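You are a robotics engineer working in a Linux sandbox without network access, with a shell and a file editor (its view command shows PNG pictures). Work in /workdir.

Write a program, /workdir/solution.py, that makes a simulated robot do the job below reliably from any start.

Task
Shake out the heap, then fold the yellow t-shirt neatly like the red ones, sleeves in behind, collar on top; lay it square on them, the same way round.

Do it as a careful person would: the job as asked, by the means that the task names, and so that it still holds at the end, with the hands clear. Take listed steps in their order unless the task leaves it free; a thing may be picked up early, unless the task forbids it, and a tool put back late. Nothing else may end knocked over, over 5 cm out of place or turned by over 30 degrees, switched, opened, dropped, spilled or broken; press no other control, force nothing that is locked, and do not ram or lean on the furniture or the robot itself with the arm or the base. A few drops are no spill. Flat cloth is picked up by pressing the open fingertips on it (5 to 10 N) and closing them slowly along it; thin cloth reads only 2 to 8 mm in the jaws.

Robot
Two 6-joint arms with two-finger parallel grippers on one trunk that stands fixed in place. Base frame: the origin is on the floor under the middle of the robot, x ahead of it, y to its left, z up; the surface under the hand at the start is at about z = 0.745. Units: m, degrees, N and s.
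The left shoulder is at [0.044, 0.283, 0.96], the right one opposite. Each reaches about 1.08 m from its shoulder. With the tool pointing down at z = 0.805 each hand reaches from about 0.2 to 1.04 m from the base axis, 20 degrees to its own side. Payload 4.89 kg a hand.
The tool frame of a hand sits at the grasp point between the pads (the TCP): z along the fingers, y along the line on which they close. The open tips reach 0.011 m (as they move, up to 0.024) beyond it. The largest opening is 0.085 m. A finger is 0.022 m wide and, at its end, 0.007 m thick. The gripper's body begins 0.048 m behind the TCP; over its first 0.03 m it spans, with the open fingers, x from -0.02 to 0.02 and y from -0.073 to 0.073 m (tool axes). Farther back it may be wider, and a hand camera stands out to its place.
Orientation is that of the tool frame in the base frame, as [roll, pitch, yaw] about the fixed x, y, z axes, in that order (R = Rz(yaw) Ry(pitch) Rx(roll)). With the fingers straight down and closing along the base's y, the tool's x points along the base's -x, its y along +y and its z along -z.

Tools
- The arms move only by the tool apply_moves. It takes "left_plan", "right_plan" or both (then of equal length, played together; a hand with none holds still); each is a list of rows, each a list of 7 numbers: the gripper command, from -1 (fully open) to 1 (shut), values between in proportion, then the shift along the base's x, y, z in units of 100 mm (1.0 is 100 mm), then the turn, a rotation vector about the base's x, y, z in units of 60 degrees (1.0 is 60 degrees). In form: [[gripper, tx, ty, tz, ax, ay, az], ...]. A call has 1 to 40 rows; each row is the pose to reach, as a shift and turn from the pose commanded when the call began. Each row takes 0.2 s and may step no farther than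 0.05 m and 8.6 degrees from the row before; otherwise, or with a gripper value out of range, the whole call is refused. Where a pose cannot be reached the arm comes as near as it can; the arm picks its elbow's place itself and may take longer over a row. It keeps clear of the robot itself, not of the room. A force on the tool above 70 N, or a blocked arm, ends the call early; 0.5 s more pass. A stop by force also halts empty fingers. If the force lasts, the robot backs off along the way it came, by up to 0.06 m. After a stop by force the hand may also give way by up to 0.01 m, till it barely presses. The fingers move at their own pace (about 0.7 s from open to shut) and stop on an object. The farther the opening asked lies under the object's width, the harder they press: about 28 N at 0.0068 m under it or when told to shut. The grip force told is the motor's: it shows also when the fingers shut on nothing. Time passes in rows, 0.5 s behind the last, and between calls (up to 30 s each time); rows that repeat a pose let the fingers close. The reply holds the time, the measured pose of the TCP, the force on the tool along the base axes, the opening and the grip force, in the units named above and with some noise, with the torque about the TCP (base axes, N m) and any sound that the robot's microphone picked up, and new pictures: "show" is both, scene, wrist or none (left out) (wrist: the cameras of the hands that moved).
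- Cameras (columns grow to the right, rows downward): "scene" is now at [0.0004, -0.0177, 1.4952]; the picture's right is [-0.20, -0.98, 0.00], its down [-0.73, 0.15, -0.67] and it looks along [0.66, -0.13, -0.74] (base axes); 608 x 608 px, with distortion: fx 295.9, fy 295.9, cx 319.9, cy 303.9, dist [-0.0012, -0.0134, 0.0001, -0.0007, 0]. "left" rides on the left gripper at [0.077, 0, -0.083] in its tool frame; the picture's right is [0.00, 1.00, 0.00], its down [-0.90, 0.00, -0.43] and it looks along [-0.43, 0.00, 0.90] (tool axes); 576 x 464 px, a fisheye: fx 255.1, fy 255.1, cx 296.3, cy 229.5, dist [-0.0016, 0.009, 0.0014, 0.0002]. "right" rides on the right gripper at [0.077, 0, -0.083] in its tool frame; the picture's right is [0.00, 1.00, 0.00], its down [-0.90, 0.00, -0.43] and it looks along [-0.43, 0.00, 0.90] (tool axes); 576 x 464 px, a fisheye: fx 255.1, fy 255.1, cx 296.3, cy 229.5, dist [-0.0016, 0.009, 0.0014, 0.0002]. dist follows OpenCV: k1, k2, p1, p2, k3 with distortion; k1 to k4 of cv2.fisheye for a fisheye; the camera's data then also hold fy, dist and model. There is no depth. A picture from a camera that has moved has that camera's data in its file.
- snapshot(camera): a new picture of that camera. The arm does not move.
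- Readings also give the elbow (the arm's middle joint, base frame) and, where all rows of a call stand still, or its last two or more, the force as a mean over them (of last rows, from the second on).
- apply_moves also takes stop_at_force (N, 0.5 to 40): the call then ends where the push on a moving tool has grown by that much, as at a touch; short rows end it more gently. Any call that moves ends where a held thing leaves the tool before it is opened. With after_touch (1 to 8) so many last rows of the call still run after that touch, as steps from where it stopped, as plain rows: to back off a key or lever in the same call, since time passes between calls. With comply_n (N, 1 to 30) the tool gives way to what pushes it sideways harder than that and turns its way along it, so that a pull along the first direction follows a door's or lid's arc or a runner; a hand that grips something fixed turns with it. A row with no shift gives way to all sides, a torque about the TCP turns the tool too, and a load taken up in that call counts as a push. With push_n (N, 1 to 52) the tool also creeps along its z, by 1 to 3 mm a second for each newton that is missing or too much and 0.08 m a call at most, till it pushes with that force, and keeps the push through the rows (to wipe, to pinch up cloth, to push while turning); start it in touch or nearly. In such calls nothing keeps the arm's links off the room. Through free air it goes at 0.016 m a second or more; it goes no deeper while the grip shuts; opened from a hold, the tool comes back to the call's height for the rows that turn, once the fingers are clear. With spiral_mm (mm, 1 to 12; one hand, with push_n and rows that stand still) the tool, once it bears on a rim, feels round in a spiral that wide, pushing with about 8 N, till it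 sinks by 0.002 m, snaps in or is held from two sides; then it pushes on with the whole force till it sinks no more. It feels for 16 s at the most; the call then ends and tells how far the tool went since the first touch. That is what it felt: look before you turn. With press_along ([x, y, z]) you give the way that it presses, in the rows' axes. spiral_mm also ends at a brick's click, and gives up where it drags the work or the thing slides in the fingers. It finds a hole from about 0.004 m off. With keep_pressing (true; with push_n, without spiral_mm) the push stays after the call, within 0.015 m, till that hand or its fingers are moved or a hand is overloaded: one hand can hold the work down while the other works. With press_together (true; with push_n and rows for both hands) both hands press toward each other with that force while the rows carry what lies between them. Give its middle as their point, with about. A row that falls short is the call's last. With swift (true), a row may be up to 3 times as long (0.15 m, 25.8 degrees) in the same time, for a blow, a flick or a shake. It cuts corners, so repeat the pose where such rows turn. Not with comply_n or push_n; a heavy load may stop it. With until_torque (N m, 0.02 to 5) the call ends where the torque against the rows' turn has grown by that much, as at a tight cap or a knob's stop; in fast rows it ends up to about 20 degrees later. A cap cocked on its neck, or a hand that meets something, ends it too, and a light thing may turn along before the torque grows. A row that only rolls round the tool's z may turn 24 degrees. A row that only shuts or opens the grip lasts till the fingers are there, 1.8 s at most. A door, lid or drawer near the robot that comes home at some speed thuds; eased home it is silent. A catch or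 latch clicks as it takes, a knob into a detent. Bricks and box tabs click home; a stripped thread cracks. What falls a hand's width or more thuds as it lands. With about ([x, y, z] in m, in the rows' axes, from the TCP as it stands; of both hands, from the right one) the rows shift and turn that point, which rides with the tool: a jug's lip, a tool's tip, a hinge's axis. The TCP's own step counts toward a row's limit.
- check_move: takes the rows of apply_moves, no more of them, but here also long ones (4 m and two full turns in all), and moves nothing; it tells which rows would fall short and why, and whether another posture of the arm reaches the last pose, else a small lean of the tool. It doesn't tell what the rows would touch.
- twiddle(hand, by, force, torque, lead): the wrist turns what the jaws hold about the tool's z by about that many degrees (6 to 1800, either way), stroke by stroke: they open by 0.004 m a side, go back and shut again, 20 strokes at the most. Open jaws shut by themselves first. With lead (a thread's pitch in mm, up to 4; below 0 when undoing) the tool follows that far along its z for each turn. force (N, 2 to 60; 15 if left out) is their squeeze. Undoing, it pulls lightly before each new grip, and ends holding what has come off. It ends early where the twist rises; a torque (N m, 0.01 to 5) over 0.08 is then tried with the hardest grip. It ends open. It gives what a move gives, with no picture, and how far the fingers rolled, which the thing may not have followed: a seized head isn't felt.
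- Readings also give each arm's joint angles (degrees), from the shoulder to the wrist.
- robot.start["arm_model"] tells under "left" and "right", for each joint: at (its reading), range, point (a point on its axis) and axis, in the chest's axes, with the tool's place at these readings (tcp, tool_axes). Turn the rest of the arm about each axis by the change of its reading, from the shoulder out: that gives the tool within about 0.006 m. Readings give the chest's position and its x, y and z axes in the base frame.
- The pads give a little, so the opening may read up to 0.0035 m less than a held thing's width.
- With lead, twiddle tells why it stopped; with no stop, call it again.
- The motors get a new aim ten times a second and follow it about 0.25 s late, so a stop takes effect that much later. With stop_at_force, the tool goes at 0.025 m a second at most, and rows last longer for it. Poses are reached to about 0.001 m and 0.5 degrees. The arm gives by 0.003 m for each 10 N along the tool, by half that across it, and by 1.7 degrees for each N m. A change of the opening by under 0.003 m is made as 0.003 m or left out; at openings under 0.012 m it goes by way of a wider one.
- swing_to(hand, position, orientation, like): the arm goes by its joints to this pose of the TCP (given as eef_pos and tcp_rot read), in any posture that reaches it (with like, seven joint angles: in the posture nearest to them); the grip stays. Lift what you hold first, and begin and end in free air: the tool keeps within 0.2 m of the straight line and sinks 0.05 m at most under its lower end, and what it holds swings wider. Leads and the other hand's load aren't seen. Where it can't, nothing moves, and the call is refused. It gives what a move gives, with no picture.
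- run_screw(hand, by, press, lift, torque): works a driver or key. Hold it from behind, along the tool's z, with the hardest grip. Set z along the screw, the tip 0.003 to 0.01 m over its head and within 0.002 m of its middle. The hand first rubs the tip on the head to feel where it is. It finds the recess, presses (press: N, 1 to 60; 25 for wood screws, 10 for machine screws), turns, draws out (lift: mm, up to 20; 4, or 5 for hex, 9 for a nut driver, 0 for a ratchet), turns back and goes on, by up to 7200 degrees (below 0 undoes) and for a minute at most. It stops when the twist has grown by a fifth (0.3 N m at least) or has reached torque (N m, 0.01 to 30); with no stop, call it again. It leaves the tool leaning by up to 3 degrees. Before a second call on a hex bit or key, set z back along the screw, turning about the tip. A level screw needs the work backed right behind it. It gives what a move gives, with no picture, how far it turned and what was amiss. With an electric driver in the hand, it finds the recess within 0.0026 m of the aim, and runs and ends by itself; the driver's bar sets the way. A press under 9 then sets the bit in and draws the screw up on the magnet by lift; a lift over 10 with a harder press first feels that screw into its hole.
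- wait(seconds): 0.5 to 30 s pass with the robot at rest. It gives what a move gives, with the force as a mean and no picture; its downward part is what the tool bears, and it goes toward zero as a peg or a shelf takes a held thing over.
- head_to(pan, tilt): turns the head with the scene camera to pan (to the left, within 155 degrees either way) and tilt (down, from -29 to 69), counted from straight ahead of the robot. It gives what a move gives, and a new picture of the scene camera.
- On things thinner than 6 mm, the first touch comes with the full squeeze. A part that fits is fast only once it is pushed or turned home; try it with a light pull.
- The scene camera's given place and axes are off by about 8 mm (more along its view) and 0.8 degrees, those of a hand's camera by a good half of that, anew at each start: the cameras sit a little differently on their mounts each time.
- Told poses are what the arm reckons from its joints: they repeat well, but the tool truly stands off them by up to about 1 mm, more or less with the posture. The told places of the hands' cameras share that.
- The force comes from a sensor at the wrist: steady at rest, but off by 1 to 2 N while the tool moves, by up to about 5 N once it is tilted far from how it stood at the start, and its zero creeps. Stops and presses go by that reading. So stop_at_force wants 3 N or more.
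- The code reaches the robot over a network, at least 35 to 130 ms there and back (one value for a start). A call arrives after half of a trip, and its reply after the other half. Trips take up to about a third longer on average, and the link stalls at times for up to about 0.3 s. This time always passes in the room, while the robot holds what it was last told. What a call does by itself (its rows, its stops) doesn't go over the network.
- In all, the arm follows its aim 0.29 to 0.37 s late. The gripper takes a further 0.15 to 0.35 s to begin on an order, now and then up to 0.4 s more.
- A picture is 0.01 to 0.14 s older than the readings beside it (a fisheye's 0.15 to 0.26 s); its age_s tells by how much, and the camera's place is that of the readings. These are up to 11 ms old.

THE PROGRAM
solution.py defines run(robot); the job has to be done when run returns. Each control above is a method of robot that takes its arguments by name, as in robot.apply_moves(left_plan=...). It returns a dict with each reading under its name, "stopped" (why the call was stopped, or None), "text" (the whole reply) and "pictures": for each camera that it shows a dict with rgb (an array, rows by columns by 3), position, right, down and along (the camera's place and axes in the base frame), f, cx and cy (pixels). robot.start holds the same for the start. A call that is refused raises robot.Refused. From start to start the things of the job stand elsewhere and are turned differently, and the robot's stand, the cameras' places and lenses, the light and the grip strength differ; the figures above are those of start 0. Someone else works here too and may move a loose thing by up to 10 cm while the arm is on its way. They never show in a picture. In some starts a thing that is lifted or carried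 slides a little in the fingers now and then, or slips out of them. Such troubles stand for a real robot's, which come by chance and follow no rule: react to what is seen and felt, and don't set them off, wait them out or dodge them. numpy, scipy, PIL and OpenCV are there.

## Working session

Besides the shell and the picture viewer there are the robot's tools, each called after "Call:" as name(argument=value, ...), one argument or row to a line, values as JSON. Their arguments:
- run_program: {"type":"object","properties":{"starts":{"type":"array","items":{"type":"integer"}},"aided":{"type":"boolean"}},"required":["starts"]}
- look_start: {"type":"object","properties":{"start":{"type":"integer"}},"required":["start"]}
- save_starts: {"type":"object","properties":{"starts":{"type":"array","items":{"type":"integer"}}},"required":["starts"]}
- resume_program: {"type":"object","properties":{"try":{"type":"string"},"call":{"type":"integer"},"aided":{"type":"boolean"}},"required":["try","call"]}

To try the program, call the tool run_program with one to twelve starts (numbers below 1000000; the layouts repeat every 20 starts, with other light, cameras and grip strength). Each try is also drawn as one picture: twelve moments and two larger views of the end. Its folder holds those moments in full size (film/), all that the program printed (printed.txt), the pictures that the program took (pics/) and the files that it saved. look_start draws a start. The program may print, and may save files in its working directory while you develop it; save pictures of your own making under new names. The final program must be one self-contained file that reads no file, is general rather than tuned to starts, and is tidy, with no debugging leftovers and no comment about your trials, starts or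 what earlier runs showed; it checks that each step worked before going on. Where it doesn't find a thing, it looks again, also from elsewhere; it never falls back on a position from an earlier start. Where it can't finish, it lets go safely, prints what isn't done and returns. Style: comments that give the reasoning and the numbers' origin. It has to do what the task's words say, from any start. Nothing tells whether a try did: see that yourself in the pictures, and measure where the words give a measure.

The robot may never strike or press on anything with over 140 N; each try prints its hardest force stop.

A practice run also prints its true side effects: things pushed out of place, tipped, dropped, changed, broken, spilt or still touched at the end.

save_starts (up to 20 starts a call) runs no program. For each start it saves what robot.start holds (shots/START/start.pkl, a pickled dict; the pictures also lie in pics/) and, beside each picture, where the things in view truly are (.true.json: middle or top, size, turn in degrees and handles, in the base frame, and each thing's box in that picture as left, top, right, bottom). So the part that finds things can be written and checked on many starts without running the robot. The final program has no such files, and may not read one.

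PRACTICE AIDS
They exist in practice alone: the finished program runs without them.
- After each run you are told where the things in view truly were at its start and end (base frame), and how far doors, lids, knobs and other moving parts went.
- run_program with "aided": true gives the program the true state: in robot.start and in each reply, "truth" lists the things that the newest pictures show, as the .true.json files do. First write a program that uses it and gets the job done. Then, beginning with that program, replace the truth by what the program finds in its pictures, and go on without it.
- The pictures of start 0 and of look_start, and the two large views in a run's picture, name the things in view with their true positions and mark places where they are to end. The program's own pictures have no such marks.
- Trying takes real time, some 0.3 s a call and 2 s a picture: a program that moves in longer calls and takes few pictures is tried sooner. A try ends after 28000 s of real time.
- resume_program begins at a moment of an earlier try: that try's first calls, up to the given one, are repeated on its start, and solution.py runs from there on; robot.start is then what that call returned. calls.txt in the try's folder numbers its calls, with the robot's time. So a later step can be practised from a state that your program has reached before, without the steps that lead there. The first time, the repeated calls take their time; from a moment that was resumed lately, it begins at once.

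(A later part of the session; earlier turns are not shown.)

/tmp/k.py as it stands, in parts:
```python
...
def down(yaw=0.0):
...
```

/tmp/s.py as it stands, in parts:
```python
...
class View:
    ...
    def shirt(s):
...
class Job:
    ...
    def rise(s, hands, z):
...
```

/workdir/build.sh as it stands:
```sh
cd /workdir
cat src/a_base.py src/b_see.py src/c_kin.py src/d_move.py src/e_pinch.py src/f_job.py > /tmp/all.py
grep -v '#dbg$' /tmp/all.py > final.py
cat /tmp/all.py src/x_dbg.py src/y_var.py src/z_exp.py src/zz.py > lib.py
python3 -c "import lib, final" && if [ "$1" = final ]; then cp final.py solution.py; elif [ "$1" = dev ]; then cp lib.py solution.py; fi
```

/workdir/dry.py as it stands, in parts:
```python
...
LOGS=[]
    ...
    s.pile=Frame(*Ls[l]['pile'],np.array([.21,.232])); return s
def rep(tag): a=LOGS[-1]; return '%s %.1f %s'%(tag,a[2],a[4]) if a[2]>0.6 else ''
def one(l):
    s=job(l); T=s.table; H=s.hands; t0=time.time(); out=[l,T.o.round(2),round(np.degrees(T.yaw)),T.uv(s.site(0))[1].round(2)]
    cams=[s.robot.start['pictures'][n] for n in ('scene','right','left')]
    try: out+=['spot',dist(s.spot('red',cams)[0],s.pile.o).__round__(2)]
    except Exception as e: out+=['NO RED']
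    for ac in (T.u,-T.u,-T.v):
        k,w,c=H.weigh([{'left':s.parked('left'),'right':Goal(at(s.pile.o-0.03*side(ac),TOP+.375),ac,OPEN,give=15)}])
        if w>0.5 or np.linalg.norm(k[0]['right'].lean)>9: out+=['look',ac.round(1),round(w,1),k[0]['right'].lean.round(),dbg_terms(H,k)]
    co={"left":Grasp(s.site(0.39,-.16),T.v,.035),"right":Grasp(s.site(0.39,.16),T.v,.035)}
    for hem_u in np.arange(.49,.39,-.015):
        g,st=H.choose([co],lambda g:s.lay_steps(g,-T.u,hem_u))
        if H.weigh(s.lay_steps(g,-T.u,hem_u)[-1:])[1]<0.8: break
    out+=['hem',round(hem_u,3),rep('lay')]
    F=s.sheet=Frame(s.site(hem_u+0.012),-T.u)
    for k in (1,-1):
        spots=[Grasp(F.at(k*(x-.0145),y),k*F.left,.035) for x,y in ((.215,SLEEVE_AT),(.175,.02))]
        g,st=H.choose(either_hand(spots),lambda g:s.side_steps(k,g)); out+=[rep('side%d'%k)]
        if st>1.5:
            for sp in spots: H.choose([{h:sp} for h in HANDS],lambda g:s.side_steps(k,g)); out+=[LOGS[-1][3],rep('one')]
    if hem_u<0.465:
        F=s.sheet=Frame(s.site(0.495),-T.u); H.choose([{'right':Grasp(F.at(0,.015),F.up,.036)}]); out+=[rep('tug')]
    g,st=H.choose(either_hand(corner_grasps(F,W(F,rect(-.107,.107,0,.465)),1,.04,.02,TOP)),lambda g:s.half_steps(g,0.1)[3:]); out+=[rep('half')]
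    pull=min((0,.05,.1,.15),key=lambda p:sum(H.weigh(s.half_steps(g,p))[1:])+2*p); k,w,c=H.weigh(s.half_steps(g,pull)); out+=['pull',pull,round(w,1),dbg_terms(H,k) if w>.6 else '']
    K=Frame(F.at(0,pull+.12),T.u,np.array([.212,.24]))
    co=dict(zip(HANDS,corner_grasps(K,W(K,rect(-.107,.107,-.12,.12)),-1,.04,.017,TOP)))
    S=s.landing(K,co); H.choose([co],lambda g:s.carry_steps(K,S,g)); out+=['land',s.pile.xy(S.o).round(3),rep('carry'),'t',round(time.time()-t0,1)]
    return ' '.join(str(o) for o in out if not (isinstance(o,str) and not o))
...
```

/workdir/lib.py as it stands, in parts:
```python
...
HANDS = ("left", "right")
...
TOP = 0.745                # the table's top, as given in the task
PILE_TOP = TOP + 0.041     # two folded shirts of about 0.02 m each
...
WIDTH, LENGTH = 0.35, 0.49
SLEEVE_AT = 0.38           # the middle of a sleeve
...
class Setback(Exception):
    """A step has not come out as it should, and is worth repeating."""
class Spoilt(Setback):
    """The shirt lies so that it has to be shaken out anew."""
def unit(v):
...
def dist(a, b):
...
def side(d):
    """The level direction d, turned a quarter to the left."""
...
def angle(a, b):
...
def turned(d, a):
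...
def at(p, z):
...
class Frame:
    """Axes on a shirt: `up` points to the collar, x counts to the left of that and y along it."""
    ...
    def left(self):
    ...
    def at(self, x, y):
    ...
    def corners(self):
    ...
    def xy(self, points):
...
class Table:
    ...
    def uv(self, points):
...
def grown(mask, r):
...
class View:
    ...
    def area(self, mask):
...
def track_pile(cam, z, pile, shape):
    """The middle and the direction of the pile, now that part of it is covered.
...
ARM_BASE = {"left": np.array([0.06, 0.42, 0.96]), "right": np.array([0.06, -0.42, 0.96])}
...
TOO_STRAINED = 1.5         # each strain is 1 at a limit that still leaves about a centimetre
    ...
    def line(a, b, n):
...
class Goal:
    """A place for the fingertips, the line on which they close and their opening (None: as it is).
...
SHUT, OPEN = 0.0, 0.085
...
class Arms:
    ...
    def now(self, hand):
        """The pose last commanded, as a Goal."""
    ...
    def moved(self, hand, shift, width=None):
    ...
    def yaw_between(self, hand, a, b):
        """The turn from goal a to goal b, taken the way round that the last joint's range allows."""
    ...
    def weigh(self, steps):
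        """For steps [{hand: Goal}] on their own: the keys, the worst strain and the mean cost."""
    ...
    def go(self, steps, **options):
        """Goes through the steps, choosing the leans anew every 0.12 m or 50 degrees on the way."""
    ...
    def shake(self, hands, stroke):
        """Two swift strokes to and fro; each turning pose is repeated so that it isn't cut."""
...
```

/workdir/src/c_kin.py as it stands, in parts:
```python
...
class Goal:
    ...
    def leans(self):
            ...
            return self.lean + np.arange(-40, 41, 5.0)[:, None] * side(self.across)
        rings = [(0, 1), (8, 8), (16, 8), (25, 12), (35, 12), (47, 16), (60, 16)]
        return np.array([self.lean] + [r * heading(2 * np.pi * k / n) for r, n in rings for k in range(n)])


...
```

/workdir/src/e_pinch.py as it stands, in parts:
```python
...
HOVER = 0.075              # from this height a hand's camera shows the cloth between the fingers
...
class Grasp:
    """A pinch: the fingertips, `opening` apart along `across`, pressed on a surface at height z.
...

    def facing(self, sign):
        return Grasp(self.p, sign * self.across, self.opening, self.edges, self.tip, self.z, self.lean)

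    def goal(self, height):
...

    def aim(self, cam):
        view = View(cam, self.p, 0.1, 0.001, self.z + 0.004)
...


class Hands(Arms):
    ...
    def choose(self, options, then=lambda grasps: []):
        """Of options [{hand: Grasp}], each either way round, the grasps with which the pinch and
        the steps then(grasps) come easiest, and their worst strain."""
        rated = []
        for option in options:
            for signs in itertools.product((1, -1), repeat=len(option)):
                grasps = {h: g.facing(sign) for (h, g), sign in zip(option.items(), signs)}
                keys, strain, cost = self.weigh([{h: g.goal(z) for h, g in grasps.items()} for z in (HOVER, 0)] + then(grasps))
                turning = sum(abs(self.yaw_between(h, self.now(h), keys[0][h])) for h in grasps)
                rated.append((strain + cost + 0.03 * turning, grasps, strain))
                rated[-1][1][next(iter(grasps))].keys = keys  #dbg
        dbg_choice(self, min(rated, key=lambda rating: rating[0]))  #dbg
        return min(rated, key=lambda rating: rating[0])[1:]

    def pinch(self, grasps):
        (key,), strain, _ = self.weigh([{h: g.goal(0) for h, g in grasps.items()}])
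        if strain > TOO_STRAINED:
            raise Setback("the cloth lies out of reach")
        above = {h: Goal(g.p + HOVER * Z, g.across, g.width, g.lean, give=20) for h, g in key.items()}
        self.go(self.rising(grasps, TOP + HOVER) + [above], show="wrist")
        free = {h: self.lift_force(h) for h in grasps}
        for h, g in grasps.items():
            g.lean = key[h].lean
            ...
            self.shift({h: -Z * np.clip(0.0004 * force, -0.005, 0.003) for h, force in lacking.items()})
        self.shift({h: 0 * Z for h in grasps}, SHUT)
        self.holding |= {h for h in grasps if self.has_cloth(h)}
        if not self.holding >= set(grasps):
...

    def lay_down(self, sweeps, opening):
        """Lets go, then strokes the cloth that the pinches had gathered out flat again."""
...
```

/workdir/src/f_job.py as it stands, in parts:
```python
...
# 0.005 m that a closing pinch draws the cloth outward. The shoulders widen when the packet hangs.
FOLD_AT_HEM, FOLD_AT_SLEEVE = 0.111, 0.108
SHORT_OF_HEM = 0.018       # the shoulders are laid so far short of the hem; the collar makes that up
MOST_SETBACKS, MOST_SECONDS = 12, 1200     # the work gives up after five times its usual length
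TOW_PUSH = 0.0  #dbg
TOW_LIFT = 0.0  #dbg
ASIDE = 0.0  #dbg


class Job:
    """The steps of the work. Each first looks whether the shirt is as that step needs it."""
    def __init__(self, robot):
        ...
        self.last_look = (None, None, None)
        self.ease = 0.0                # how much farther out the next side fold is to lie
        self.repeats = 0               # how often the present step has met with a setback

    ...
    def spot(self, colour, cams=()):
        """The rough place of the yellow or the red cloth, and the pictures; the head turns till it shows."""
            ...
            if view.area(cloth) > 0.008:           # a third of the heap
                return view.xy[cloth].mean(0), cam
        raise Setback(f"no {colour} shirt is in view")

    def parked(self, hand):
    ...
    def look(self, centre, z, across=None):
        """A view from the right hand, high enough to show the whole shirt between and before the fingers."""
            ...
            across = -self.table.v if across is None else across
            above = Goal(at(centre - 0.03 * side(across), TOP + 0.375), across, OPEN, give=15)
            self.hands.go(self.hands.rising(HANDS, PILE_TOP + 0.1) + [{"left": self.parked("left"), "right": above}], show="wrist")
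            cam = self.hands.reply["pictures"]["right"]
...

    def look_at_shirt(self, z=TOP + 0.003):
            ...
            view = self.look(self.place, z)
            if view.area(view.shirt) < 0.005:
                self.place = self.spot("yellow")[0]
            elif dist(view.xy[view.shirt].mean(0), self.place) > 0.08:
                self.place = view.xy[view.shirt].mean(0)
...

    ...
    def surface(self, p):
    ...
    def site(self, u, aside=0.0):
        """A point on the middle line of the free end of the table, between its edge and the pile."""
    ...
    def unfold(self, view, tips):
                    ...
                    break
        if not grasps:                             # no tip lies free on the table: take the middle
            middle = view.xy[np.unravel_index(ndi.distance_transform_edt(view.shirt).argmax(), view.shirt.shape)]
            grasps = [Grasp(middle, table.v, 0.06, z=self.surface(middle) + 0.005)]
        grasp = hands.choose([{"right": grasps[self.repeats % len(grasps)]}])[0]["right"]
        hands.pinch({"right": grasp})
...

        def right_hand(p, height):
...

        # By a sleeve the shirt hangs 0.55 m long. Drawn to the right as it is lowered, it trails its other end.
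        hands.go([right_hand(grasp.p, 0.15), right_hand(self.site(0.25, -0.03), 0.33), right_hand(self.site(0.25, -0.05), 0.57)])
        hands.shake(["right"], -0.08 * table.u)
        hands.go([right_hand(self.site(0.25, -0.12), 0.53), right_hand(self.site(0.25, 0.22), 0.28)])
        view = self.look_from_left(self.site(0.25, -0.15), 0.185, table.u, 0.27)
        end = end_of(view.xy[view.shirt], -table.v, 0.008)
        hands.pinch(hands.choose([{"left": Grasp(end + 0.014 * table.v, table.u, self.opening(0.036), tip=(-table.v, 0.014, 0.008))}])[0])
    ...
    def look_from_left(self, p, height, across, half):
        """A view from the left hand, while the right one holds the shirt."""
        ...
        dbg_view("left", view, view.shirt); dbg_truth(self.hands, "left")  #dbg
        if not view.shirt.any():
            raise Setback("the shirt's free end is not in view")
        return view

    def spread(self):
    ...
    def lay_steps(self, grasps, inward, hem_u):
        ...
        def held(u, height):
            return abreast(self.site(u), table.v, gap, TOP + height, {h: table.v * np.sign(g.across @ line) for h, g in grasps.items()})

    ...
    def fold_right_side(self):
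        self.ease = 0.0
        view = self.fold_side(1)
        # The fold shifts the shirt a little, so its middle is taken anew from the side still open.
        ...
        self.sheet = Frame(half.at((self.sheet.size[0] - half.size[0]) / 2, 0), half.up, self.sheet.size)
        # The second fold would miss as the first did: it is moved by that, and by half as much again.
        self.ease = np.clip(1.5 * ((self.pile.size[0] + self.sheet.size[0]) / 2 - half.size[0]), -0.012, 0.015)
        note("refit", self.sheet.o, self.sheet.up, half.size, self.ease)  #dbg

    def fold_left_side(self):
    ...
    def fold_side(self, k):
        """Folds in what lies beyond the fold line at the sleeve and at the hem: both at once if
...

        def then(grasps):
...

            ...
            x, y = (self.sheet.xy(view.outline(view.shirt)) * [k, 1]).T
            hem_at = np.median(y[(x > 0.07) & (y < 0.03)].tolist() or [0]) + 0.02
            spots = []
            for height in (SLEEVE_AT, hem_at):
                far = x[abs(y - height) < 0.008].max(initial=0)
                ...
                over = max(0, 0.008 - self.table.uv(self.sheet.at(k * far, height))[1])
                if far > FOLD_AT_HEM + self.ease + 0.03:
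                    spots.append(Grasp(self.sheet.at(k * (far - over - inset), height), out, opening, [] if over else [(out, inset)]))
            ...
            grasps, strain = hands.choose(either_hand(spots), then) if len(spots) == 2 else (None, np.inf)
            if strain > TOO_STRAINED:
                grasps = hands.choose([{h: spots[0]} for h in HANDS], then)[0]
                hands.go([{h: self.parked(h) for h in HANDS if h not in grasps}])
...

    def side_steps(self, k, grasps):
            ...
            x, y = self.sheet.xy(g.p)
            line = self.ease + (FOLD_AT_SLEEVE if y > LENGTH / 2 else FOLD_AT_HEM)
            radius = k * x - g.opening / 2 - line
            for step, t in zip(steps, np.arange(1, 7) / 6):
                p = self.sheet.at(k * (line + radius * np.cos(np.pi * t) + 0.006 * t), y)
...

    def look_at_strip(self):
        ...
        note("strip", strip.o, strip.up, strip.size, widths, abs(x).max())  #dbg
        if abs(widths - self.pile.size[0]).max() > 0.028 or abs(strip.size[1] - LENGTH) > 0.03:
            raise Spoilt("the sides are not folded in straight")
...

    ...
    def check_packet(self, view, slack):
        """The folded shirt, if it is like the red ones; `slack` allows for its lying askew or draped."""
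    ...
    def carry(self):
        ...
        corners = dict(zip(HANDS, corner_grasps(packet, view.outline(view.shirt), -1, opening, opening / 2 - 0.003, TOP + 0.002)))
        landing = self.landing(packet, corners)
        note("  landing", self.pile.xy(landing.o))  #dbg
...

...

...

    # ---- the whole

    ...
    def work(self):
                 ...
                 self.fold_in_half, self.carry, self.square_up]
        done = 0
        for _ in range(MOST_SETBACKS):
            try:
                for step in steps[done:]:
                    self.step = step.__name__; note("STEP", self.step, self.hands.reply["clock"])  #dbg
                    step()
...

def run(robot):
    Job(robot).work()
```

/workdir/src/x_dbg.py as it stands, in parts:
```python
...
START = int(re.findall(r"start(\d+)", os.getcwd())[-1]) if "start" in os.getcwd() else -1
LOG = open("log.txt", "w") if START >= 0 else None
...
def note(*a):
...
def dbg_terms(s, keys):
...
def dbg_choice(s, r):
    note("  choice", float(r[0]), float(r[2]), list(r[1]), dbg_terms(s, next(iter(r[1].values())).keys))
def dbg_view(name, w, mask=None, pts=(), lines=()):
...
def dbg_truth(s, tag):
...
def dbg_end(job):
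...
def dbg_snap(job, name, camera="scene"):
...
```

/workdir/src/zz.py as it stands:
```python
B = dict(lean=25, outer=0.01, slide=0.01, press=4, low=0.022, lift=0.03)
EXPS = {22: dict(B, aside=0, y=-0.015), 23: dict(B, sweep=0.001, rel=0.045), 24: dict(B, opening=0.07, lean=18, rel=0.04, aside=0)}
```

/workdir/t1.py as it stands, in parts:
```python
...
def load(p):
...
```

View /workdir/v/a.jpg

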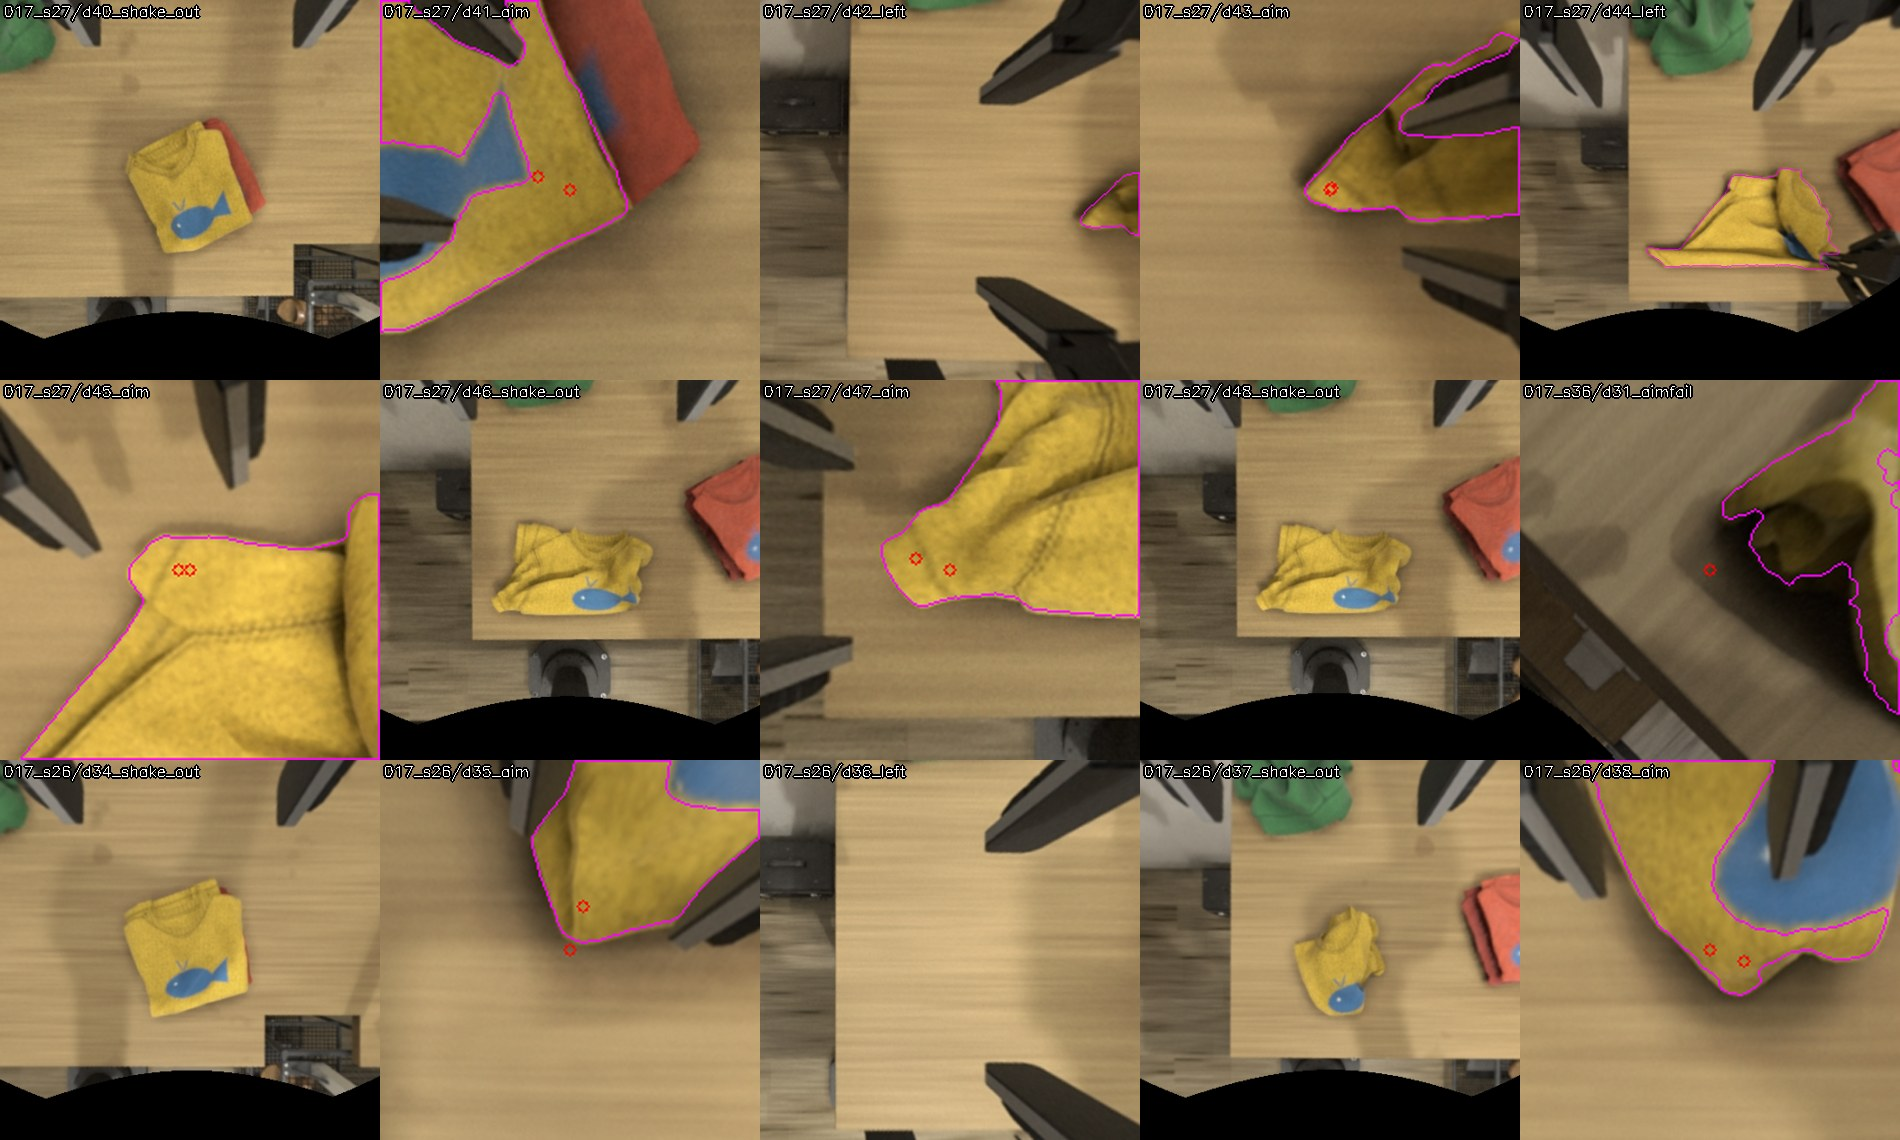

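```bash
cd /workdir; cp -r src old/src3; python3 - <<'E'
import re
def sub(f, a, b):
    s = open(f).read(); assert s.count(a) == 1, (f, a, s.count(a)); open(f, 'w').write(s.replace(a, b))
P='src/e_pinch.py'; J='src/f_job.py'
sub(P, '''    def facing(self, sign):
        return Grasp(self.p, sign * self.across, self.opening, self.edges, self.tip, self.z, self.lean)
''', '''    def turned(self, a):
        return Grasp(self.p, turned(self.across, a), self.opening, self.edges, self.tip, self.z, self.lean)
''')
sub(P, '''        the steps then(grasps) come easiest, and their worst strain."""
        rated = []
        for option in options:
            for signs in itertools.product((1, -1), repeat=len(option)):
                grasps = {h: g.facing(sign) for (h, g), sign in zip(option.items(), signs)}
                keys, strain, cost = self.weigh([{h: g.goal(z) for h, g in grasps.items()} for z in (HOVER, 0)] + then(grasps))
                turning = sum(abs(self.yaw_between(h, self.now(h), keys[0][h])) for h in grasps)
                rated.append((strain + cost + 0.03 * turning, grasps, strain))
                rated[-1][1][next(iter(grasps))].keys = keys  #dbg
        dbg_choice(self, min(rated, key=lambda rating: rating[0]))  #dbg
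        return min(rated, key=lambda rating: rating[0])[1:]
''', '''        the steps then(grasps) come easiest, and their worst strain.

        A hand leans only about its closing line. So where the left one is strained, it tries
        closing at 45 degrees to the line wished, which lets it lean, and reach, another way.
        """
        rated = []
        for skew in (0, np.pi / 4, -np.pi / 4):
            for option in options:
                for turns in itertools.product((0, np.pi), repeat=len(option)):
                    grasps = {h: g.turned(a + skew * (h == "left")) for (h, g), a in zip(option.items(), turns)}
                    keys, strain, cost = self.weigh([{h: g.goal(z) for h, g in grasps.items()} for z in (HOVER, 0)] + then(grasps))
                    turning = sum(abs(self.yaw_between(h, self.now(h), keys[0][h])) for h in grasps)
                    rated.append((strain + cost + 0.03 * turning + abs(skew), grasps, strain))
                    rated[-1][1][next(iter(grasps))].keys = keys, skew  #dbg
            _, grasps, strain = min(rated, key=lambda rating: rating[0])
            if strain < 1 and not skew:
                break
        dbg_choice(self, min(rated, key=lambda rating: rating[0]))  #dbg
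        return grasps, strain
''')
sub('src/x_dbg.py', 'dbg_terms(s, next(iter(r[1].values())).keys))', 'dbg_terms(s, next(iter(r[1].values())).keys[0]), "skew %.1f" % next(iter(r[1].values())).keys[1])')
sub(P, '''        self.shift({h: 0 * Z for h in grasps}, SHUT)
        self.holding''', '''        self.run([{h: self.moved(h, g.rise() * Z, width) for h, g in grasps.items()} for width in (0.033, SHUT)])
        self.holding''')
sub(P, '''    def aim(self, cam):''', '''    def rise(self):
        """Wide fingers reach farther down as they close; the hand makes way for that, unless the
        lower finger rises anyway because the closing line slopes."""
        return max(0, 0.12 * (self.opening - 0.035) - self.opening / 2 * abs(np.sin(np.radians(self.lean @ self.across))))

    def aim(self, cam):''')

sub(J, '''FOLD_AT_HEM, FOLD_AT_SLEEVE = 0.111, 0.108
''', '''FOLD_AT_HEM, FOLD_AT_SLEEVE = 0.111, 0.108
SLIDE = 0.003              # the first fold draws the shirt to its side, and so takes in less than the second
''')
sub(J, '''TOW_PUSH = 0.0  #dbg
TOW_LIFT = 0.0  #dbg
ASIDE = 0.0  #dbg
''', '''MOST_ASIDE = 0.095
FORCE_ASIDE = FORCE_ONE = TILT = 0.0  #dbg
TURNS = (0, 14, -14, 76, 90)  #dbg
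HEM_IN = 0.02  #dbg
''')
sub(J, '''        self.ease = 0.0                # how much farther out the next side fold is to lie
''', '')
sub(J, '''            above = Goal(at(centre - 0.03 * side(across), TOP + 0.375), across, OPEN, give=15)
''', '''            away = unit(centre - ARM_BASE["right"][:2])
            for back in (0, 0.04, 0.08, 0.12, 0.16):       # a hand that cannot be right above looks aslant
                above = Goal(at(centre - 0.03 * side(across) - back * away, TOP + 0.375), across, OPEN,
                             np.degrees(back / 0.375) * away, give=15)
                if dist(self.hands.weigh([{"right": above}])[0][0]["right"].lean, above.lean) < 5:
                    break
''')
sub(J, '''            if view.area(view.shirt) < 0.005:
                self.place = self.spot("yellow")[0]
            elif''', '''            cut_off = grown(view.shirt, 2) & ~view.seen
            if view.area(view.shirt) < 0.005:
                self.place = self.spot("yellow")[0]
            elif cut_off.any():
                self.place = self.place + 0.05 * unit(view.xy[cut_off].mean(0) - self.place)
            elif''')
sub(J, '''        hands.go([right_hand(grasp.p, 0.15), right_hand(self.site(0.25, -0.03), 0.33), right_hand(self.site(0.25, -0.05), 0.57)])
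        hands.shake(["right"], -0.08 * table.u)
        hands.go([right_hand(self.site(0.25, -0.12), 0.53), right_hand(self.site(0.25, 0.22), 0.28)])
        view = self.look_from_left(self.site(0.25, -0.15), 0.185, table.u, 0.27)
''', '''        hands.go([right_hand(grasp.p, 0.15), right_hand(middle, 0.33), right_hand(self.site(0.25, -0.05), 0.57)])
        hands.shake(["right"], -0.08 * table.u)
        for height in (0.28, 0.08):                # a shirt that is still folded hangs shorter
            hands.go([right_hand(self.site(0.25, -0.12), height + 0.25), right_hand(self.site(0.25, 0.22), height)])
            view = self.look_from_left(self.site(0.25, -0.15), 0.185, table.u, 0.27)
            if (table.uv(view.xy[view.shirt])[:, 1] < table.uv(self.site(0, 0.1))[1]).sum() > 100:
                break
            hands.go([{"left": self.parked("left")}])
        else:
            raise Setback("the shirt's free end is not in view")
''')
sub(J, '''        if not grasps:                             # no tip lies free on the table: take the middle
            middle = view.xy[np.unravel_index(ndi.distance_transform_edt(view.shirt).argmax(), view.shirt.shape)]
''', '''        middle = view.xy[np.unravel_index(ndi.distance_transform_edt(view.shirt).argmax(), view.shirt.shape)]
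        if not grasps:                             # no tip lies free on the table
''')
sub(J, '''        if not view.shirt.any():
            raise Setback("the shirt's free end is not in view")
        return view
''', '''        return view
''')
sub(J, '''{h: table.v * np.sign(g.across @ line) for h, g in grasps.items()})''', '''{h: turned(g.across, angle(line, table.v)) for h, g in grasps.items()})''')
sub(J, '''        self.ease = 0.0
        view = self.fold_side(1)''', '''        view = self.fold_side(1)''')
sub(J, '''        # The second fold would miss as the first did: it is moved by that, and by half as much again.
        self.ease = np.clip(1.5 * ((self.pile.size[0] + self.sheet.size[0]) / 2 - half.size[0]), -0.012, 0.015)
        note("refit", self.sheet.o, self.sheet.up, half.size, self.ease)  #dbg
''', '''        note("refit", self.sheet.o, self.sheet.up, half.size)  #dbg
''')
sub(J, '''[0]) + 0.02
            spots = []
            for height in (SLEEVE_AT, hem_at):''', '''[0]) + HEM_IN
            spots = []
            for height in (hem_at, SLEEVE_AT):''')
sub(J, 'far > FOLD_AT_HEM + self.ease + 0.03', 'far > FOLD_AT_HEM + 0.03')
sub(J, '''            if strain > TOO_STRAINED:
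                grasps = hands.choose([{h''', '''            if FORCE_ONE and k == 1: strain = 9  #dbg
            if strain > TOO_STRAINED:
                grasps = hands.choose([{h''')
sub(J, '''            line = self.ease + (FOLD_AT_SLEEVE if y > LENGTH / 2 else FOLD_AT_HEM)
            radius = k * x - g.opening / 2 - line
''', '''            line = (FOLD_AT_SLEEVE if y > LENGTH / 2 else FOLD_AT_HEM) - k * SLIDE
            radius = k * x - g.opening / 2 * abs(g.across @ self.sheet.left) - line
''')
s = open(J).read()
a = s.index('        landing = self.landing(packet, corners)'); b = s.index('    # ---- the whole')
s = s[:a] + '''        landing, aside = self.landing(packet, corners)
        note("  landing", self.pile.xy(landing.o), aside)  #dbg
        grasps = hands.choose([corners], lambda grasps: self.carry_steps(packet, landing, aside, grasps))[0]
        hands.pinch(grasps)
        steps = self.carry_steps(packet, landing, aside, grasps)
        hands.go(steps[:4], step=0.035)
        dbg_snap(self, "hang")  #dbg
        self.place = landing.o
        hands.go(steps[4:], step=0.025)
        hands.lay_down({h: at(-0.03 * landing.up, 0.012) for h in HANDS}, 0.025)

    def carry_steps(self, packet, landing, aside, grasps):
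        """The packet is peeled up by its fold, hangs, touches down with its collar at the landing's
        far edge and is laid toward the near one.

        Where the left hand cannot reach the far edge, it touches down `aside` to the left. The hands
        then draw it across, and a little beyond, while most of its weight still hangs from them.
        """
        opening = grasps["right"].opening
        hang = packet.size[1] - opening + 0.008

        def held(axes, x, y, z):
            goals = {h: Goal(at(axes.at(packet.xy(g.p)[0] + x, y), z), turned(g.across, angle(packet.up, axes.up)), None, g.lean)
                     for h, g in grasps.items()}
            if x > 0: goals["left"].p[2] -= TILT * x / aside; goals["right"].p[2] += TILT * x / aside  #dbg
            return goals

        start, high = (opening - packet.size[1]) / 2, PILE_TOP + hang
        far, near = self.pile.size[1] / 2 + 0.01, -self.pile.size[1] / 2 + opening - 0.012
        top = max(self.surface(landing.at(x, 0)) for x in (-0.09, 0.09))
        return [held(packet, 0, start + 0.02, TOP + 0.07), held(packet, 0, start + 0.1, TOP + hang - 0.03),
                held(packet, 0, start + 0.15, high + 0.02), held(landing, aside, far, high + 0.02),
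                *(held(landing, max(aside - 0.75 * laid, -0.35 * aside), far - laid, top + hang - laid) for laid in (0.005, 0.06, 0.12)),
                held(landing, -0.25 * aside, near + 0.04, top + 0.065), held(landing, 0, near, top + 0.014)]

    def landing(self, packet, corners):
        """Where both hands can lay the packet, turned like the pile, and how far aside it touches down.

        Failing the pile itself, it is the nearest place from which a tow can steer it there: its
        leading edge lies either well up on the pile or so far off that a finger fits in between.
        """
        pile = self.pile
        ways = [(pile.o, aside) for aside in np.arange(0, MOST_ASIDE, 0.01)]
        ways = [w for w in ways if w[1] >= FORCE_ASIDE - 1e-6]  #dbg
        ways += [(pile.o + far * turned(pile.left, np.radians(turn)), 0) for far in np.arange(0.06, 0.4, 0.015)
                 for turn in TURNS if not 0.155 < far < 0.265]
        for middle, aside in ways:
            place = Frame(middle, pile.up, pile.size)
            if middle is not pile.o and self.table.uv(place.corners())[:, 0].min() < -0.015:
                continue
            for turns in itertools.product((0, np.pi), repeat=2):
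                grasps = {h: g.turned(a) for (h, g), a in zip(corners.items(), turns)}
                if self.hands.weigh(self.carry_steps(packet, place, aside, grasps)[4:])[1] < 0.7:
                    return place, aside
        raise Setback("both hands cannot come near the pile")

    def square_up(self):
        """Tows the packet till its edges lie on the pile's."""
        for tows in range(4):
            view = self.look(self.pile.o, PILE_TOP + 0.015)
            self.pile.o, self.pile.up = track_pile(view.cam, PILE_TOP - 0.006, self.pile, self.pile_shape)
            dbg_view("stack", view, None, lines=[self.pile.corners()]); dbg_truth(self.hands, "stack"); note("tracked", self.pile.o, self.pile.up)  #dbg
            if view.area(view.shirt) > 0.02 and dist(view.xy[view.shirt].mean(0), self.pile.o) > 0.2:
                self.place = view.xy[view.shirt].mean(0)
                view = self.look_at_shirt(TOP + 0.012)
            packet = self.check_packet(view, 0.03)
            self.place = packet.o
            off = abs(self.pile.xy(packet.corners()) - self.pile.xy(self.pile.corners())).max()
            note("  off", off, self.pile.xy(packet.o))  #dbg
            # The task allows 0.025 m. A tow is worth it only for a shift that it can mend.
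            if off < 0.02 or abs(self.pile.xy(packet.o)).max() < 0.012 or tows == 3:
                break
            self.tow(packet)
        if LENIENT: return  #dbg
        self.check_packet(view, 0.003)
        if off > 0.027:
            raise Spoilt("the shirt does not lie square on the pile")

    def tow(self, packet):
        """Draws the packet along one of its axes by the middle of the edge that leads."""
        hands, pile = self.hands, self.pile
        way = packet.xy(pile.o)
        axis = np.argmax(abs(way))
        far, out = abs(way[axis]), (packet.left, packet.up)[axis] * np.sign(way[axis])
        opening, inset = 0.07, 0.021               # the outer finger comes down 0.012 m beyond the edge
        turn, arm = angle(packet.up, pile.up), packet.size[axis] / 2 - inset
        drift = np.clip((pile.o - packet.o) @ side(out), -0.3 * far, 0.3 * far)
        # The packet turns as the line of pull misses its centre of weight, which the sleeves put
        # 0.005 m toward the collar; 0.0088 m2 is its radius of gyration, squared.
        aside = np.clip((drift * arm - 0.0088 * turn) / far, -0.03, 0.03) + 0.005 * packet.up @ side(out)
        hitch = arm * out + aside * side(out)
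        # Leaned inward, the outer finger reaches lower and gets under all the layers.
        z = (PILE_TOP if far < 0.2 and way @ packet.xy(packet.o + out) > 0 and self.surface(packet.o + hitch) == PILE_TOP else TOP) - 0.001
        z = self.surface(packet.o + hitch + (inset + 0.012) * out) - 0.001
        grasp = hands.choose([{"right": Grasp(packet.o + hitch, out, opening, [(out, inset)], z=z, lean=-18 * out)}])[0]["right"]
        hands.pinch({"right": grasp})
        note("  hitch", hands.reply["right_gripper_width"])  #dbg
        if hands.reply["right_gripper_width"] < 0.005 - 0.001 * axis:      # the upper half alone reads 0.0035 m
            raise Setback("the pinch has not taken all the layers")
        # The closing inner finger has drawn the packet on by 0.015 m; a draped one is yet to lie flat.
        far += max(0, pile.size[axis] - packet.size[axis]) / 2 - 0.015
        shift = far * out + drift * side(out) + turned(hitch, turn) - hitch
        note("  tow", way, np.degrees(turn), drift, aside, shift)  #dbg

        def towed(t, height):
            return {"right": Goal(at(grasp.p + t * shift, PILE_TOP + height), turned(grasp.across, t * turn), None, grasp.lean, give=20)}

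        # Lifted higher, the corners would droop and crease it; lower, it would drag the red shirt along.
        hands.go([towed(0, 0.022), towed(0.2, 0.03 + CLIMB * (z < TOP)), towed(0.6, 0.03 + CLIMB * (z < TOP)), towed(1, 0.022)], step=0.015)
        hands.lay_down({"right": at(0.02 * turned(out, turn), 0.008)}, 0.045)

''' + s[b:]
s = s.replace('''        z = (PILE_TOP if far < 0.2 and way @ packet.xy(packet.o + out) > 0 and self.surface(packet.o + hitch) == PILE_TOP else TOP) - 0.001\n''', '')
s = s.replace('HEM_IN = 0.02  #dbg\n', 'HEM_IN = 0.02  #dbg\nLENIENT = False  #dbg\nCLIMB = 0.02  #dbg\n')
s = s.replace('''        if abs(widths - self.pile.size[0]).max() > 0.028 or''', '''        if LENIENT: widths = self.pile.size[0]  #dbg
        if abs(widths - self.pile.size[0]).max() > 0.028 or''')
open(J, 'w').write(s)
s=open('dry.py').read()
s=s.replace("S=s.landing(K,co); H.choose([co],lambda g:s.carry_steps(K,S,g)); out+=['land',s.pile.xy(S.o).round(3),","S,a=s.landing(K,co); H.choose([co],lambda g:s.carry_steps(K,S,a,g)); out+=['land',s.pile.xy(S.o).round(3),round(a,3),")
s=s.replace("def rep(tag): a=LOGS[-1]; return '%s %.1f %s'%(tag,a[2],a[4]) if a[2]>0.6 else ''","def rep(tag): a=LOGS[-1]; return '%s %.1f %s %s'%(tag,a[2],a[4],a[5]) if a[2]>0.6 or '0.0' not in a[5] else ''")
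open('dry.py','w').write(s)
E
echo "EXPS = {}" > src/zz.py; sh build.sh && python3 dry.py $(seq 0 19)
```

```text
0 [0.35 0.11] 0 0.23 spot 0.02 hem 0.49 pull 0 0.0 land [0. 0.] 0.0 t 4.4
1 [0.45 0.22] 0 0.23 spot 0.01 hem 0.49 pull 0 0.0 land [0. 0.] 0.0 t 4.4
2 [0.4  0.08] 0 0.2 spot 0.01 hem 0.49 pull 0 0.0 land [ 0.022 -0.087] 0 carry 0.6 {'lspan': (0.6, 5)} skew 0.0 t 13.1
3 [0.4  0.07] -1 0.23 spot 0.01 hem 0.49 pull 0 0.0 land [0.06 0.  ] 0 t 8.5
4 [0.23 0.11] 0 0.23 spot 0.02 hem 0.49 pull 0 0.0 land [0. 0.] 0.05 carry 0.7 {'lspan': (0.7, 5)} skew 0.0 t 6.2
5 [0.3  0.16] 0 0.22 spot 0.02 hem 0.49 pull 0 0.0 land [0. 0.] 0.0 t 4.8
6 [0.39 0.17] 0 0.23 spot 0.01 hem 0.49 pull 0 0.0 land [0. 0.] 0.0 t 4.6
7 [0.35 0.21] 0 0.21 spot 0.01 hem 0.49 pull 0 0.0 land [0. 0.] 0.0 t 4.6
8 [0.19 0.17] 0 0.23 spot 0.01 hem 0.49 pull 0 0.0 land [0. 0.] 0.0 t 4.5
9 [ 0.44 -0.18] 0 0.23 spot 0.01 hem 0.43 lay 1.1 {'lspan': (0.9, 1)} skew 0.0 side1 8.5 {'lspan': (7.8, 1), 'ltop': (0.7, 1)} skew -0.8 ['right'] ['right'] pull 0.1 0.1 land [0.277 0.069] 0 t 25.4
10 [0.24 0.41] 0 0.23 spot 0.02 hem 0.49 side-1 0.8 {'crowd': (0.5, 0)} skew 0.0 pull 0 0.0 land [0. 0.] 0.0 t 4.6
11 [0.4  0.18] 0 0.23 spot 0.0 hem 0.49 pull 0 0.0 land [0. 0.] 0.0 t 4.6
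12 [0.19 0.06] 0 0.23 spot 0.01 hem 0.49 pull 0 0.0 land [0. 0.] 0.01 carry 0.8 {'lspan': (0.8, 5)} skew 0.0 t 5.0
13 [0.26 0.12] 0 0.23 spot 0.02 hem 0.49 pull 0 0.0 land [0. 0.] 0.0 t 4.6
14 [0.35 0.32] 0 0.23 spot 0.01 hem 0.49 pull 0 0.0 land [0. 0.] 0.0 t 4.6
15 [0.45 0.06] 0 0.23 spot 0.02 hem 0.49 pull 0 0.0 land [ 0.262 -0.065] 0 t 18.3
16 [ 0.37 -0.1 ] 45 0.23 spot 0.03 look [0.7 0.7] 0.0 [25.  0.] {} look [-0.7 -0.7] 0.2 [16.  0.] {} look [-0.7  0.7] 0.0 [25.  0.] {} hem 0.49 side1 0.9 {'lspan': (0.8, 1), 'lshelf': (0.4, 3)} skew -0.8 pull 0.05 0.0 land [ 0.09 -0.  ] 0 carry 0.7 {'lspan': (0.6, 5)} skew 0.0 t 13.2
17 [0.4  0.02] 0 0.23 spot 0.02 hem 0.49 side1 0.7 {'crowd': (0.5, 0)} skew 0.0 pull 0 0.0 land [ 0.116 -0.029] 0 carry 0.7 {'lspan': (0.7, 5)} skew 0.0 t 15.0
18 [ 0.37 -0.1 ] 45 0.23 spot 0.01 look [0.7 0.7] 0.0 [25.  0.] {} look [-0.7 -0.7] 0.2 [16.  0.] {} look [-0.7  0.7] 0.0 [25.  0.] {} hem 0.49 side1 0.9 {'lspan': (0.8, 1), 'lshelf': (0.4, 3)} skew -0.8 pull 0.05 0.0 land [ 0.09 -0.  ] 0 carry 0.7 {'lspan': (0.6, 5)} skew 0.0 t 13.1
19 [0.45 0.12] 0 0.22 spot 0.01 hem 0.49 pull 0 0.0 land [0. 0.] 0.0 t 4.6
```

```bash
cd /workdir; python3 - <<'E'
J='src/f_job.py'
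s=open(J).read()
a = s.index('        landing, aside = self.landing(packet, corners)'); b = s.index('    def square_up')
s = s[:a] + '''        landing = self.landing(packet, corners["left"])
        note("  landing", self.pile.xy(landing.o))  #dbg
        grasps = hands.choose([corners], lambda grasps: self.carry_steps(packet, landing, grasps))[0]
        hands.pinch(grasps)
        steps = self.carry_steps(packet, landing, grasps)
        hands.go(steps[:4], step=0.035)
        dbg_snap(self, "hang")  #dbg
        self.place = landing.o
        hands.go(steps[4:], step=0.025)
        hands.lay_down({h: at(-0.03 * landing.up, 0.012) for h in HANDS}, 0.025)

    def carry_steps(self, packet, landing, grasps):
        """The packet is peeled up by its fold, hangs, touches down with its collar at the landing's
        far edge and is laid toward the near one."""
        opening = grasps["left"].opening
        hang = packet.size[1] - opening + 0.008

        def held(axes, y, z):
            return {h: Goal(at(axes.at(packet.xy(g.p)[0], y), z), turned(g.across, angle(packet.up, axes.up)), None, g.lean)
                    for h, g in grasps.items()}

        start, high = (opening - packet.size[1]) / 2, PILE_TOP + hang
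        far, near = self.pile.size[1] / 2 + 0.01, -self.pile.size[1] / 2 + opening - 0.012
        top = max(self.surface(landing.at(x, 0)) for x in (-0.09, 0.09))
        return [held(packet, start + 0.02, TOP + 0.07), held(packet, start + 0.1, TOP + hang - 0.03), held(packet, start + 0.15, high + 0.02),
                held(landing, far, high + 0.02), held(landing, far - 0.005, top + hang - 0.005), held(landing, far - 0.06, top + hang - 0.06),
                held(landing, near + 0.04, top + 0.065), held(landing, near, top + 0.014)]

    def landing(self, packet, left):
        """The place nearest to the pile, and turned like it, where the left hand can lay its corner.

        It lies to the pile's left, within the 14 degrees that a tow can steer, and either well up on
        the pile or so far off that the towing hand fits in between.
        """
        for far in np.r_[0:0.155:0.01, 0.27:0.4:0.015]:
            for turn in np.radians(TURNS):
                place = Frame(self.pile.o + far * turned(self.pile.left, turn), self.pile.up, self.pile.size)
                if far < 0.02 or self.table.uv(place.corners())[:, 0].min() > -0.015:
                    if any(self.hands.weigh(self.carry_steps(packet, place, {"left": left.turned(a)})[3::2])[1] < 1 for a in (0, np.pi)):
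                        return place
        raise Setback("both hands cannot come near the pile")

''' + s[b:]
s = s.replace('MOST_ASIDE = 0.095\nFORCE_ASIDE = FORCE_ONE = TILT = 0.0  #dbg\n', 'FORCE_ONE = 0  #dbg\n')
open(J,'w').write(s)
s=open('dry.py').read()
s=s.replace("S,a=s.landing(K,co); H.choose([co],lambda g:s.carry_steps(K,S,a,g)); out+=['land',s.pile.xy(S.o).round(3),round(a,3),","S=s.landing(K,co['left']); H.choose([co],lambda g:s.carry_steps(K,S,g)); out+=['land',s.pile.xy(S.o).round(3),")
open('dry.py','w').write(s)
E
sed -i 's/(47, 16), (60, 16)\]/(47, 16), (58, 16), (68, 24)]/' src/c_kin.py
sh build.sh && python3 dry.py 2 3 4 9 12 15 16 17 18 | sed 's/spot.*hem//'
```

```text
2 [0.4  0.08] 0 0.2  0.49 pull 0 0.0 land [ 0.019 -0.078] carry 0.7 {'lspan': (0.7, 5)} skew 0.0 t 5.1
3 [0.4  0.07] -1 0.23  0.49 pull 0 0.0 land [ 0.01 -0.  ] carry 0.9 {'ltop': (0.8, 9)} skew 0.0 t 4.9
4 [0.23 0.11] 0 0.23  0.49 pull 0 0.0 land [ 0.019 -0.005] carry 0.9 {'lspan': (0.9, 5)} skew 0.0 t 4.9
9 [ 0.44 -0.18] 0 0.23  0.43 lay 1.1 {'lspan': (0.9, 1)} skew 0.0 side1 8.5 {'lspan': (7.8, 1), 'ltop': (0.7, 1)} skew -0.8 ['right'] ['right'] pull 0.1 0.1 land [0.277 0.069] t 15.6
12 [0.19 0.06] 0 0.23  0.49 pull 0 0.0 land [0. 0.] carry 0.9 {'lspan': (0.9, 5)} skew 0.0 t 4.8
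15 [0.45 0.06] 0 0.23  0.49 pull 0 0.0 land [ 0.262 -0.065] t 5.3
16 [ 0.37 -0.1 ] 45 0.23  0.49 side1 0.9 {'lspan': (0.8, 1), 'lshelf': (0.4, 3)} skew -0.8 pull 0.05 0.0 land [0.07 0.  ] carry 0.9 {'lspan': (0.9, 5)} skew 0.0 t 7.2
17 [0.4  0.02] 0 0.23  0.49 side1 0.7 {'crowd': (0.5, 0)} skew 0.0 pull 0 0.0 land [ 0.107 -0.027] carry 0.7 {'lspan': (0.7, 5)} skew 0.0 t 5.3
18 [ 0.37 -0.1 ] 45 0.23  0.49 side1 0.9 {'lspan': (0.8, 1), 'lshelf': (0.4, 3)} skew -0.8 pull 0.05 0.0 land [0.07 0.  ] carry 0.9 {'lspan': (0.9, 5)} skew 0.0 t 7.2
```

```bash
cd /workdir; python3 - <<'E'
J='src/f_job.py'
s=open(J).read()
s=s.replace('''        done = 0
''','''        done = 0
        done = [step.__name__ for step in steps].index(getattr(self, "resume_at", "survey"))  #dbg
''')
s=s.replace('''note("STEP", self.step, self.hands.reply["clock"])  #dbg''','''note("STEP", self.step, self.hands.reply["clock"]); dbg_state(self)  #dbg''')
open(J,'w').write(s)
E
mv src/z_exp.py old/z_exp_tow.py
cat > src/z_exp.py <<'E'
import pickle, glob
RUN = int(re.findall(r"runs/(\d+)", os.getcwd())[-1]) if "runs/" in os.getcwd() else -1
def dbg_state(job):
    if LOG:
        pack = lambda o: (type(o).__name__, vars(o)) if isinstance(o, (Frame, Table)) else (None, o)
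        pickle.dump(dict(step=job.step, clock=job.hands.reply["clock"], **{k: pack(getattr(job, k)) for k in "table pile pile_shape sheet place bias".split()}),
                    open("state_%07.1f_%s.pkl" % (job.hands.reply["clock"], job.step), "wb"))
def run(robot):
    job = Job(robot)
    if robot.start["clock"] > 1:
        f = sorted(glob.glob("/workdir/runs/*_start%d/state_%07.1f_*.pkl" % (START, robot.start["clock"])))[0]
        s = pickle.load(open(f, "rb")); job.resume_at = s.pop("step"); s.pop("clock"); note("RESUME", f, EXPS.get(RUN))
        for k, (c, v) in s.items():
            if c: o = object.__new__(globals()[c]); vars(o).update(v); v = o
            setattr(job, k, v)
        job.hands.table = job.table
    try:
        job.work()
        dbg_end(job)
    except Enough:
        print("cut short")
E
python3 - <<'E'
s=open('/workdir/src/x_dbg.py').read(); open('/workdir/src/x_dbg.py','w').write(s[:s.index('def run(robot)')])
E
cat > src/y_var.py <<'E'
MOST_SETBACKS = 2
MAX_CLOCK = 300
LENIENT = True
E
cat > src/zz.py <<'E'
EXPS = {}
VARS = {42: dict(TURNS=(0, 14, -14)), 55: dict(CLIMB=0.0), 49: dict(HEM_IN=0.06), 38: dict(FORCE_ONE=1, HEM_IN=0.04)}
globals().update(VARS.get(START, {})); globals().update(EXPS.get(RUN, {}))
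E
sh build.sh dev
```

```text
(no output)
```

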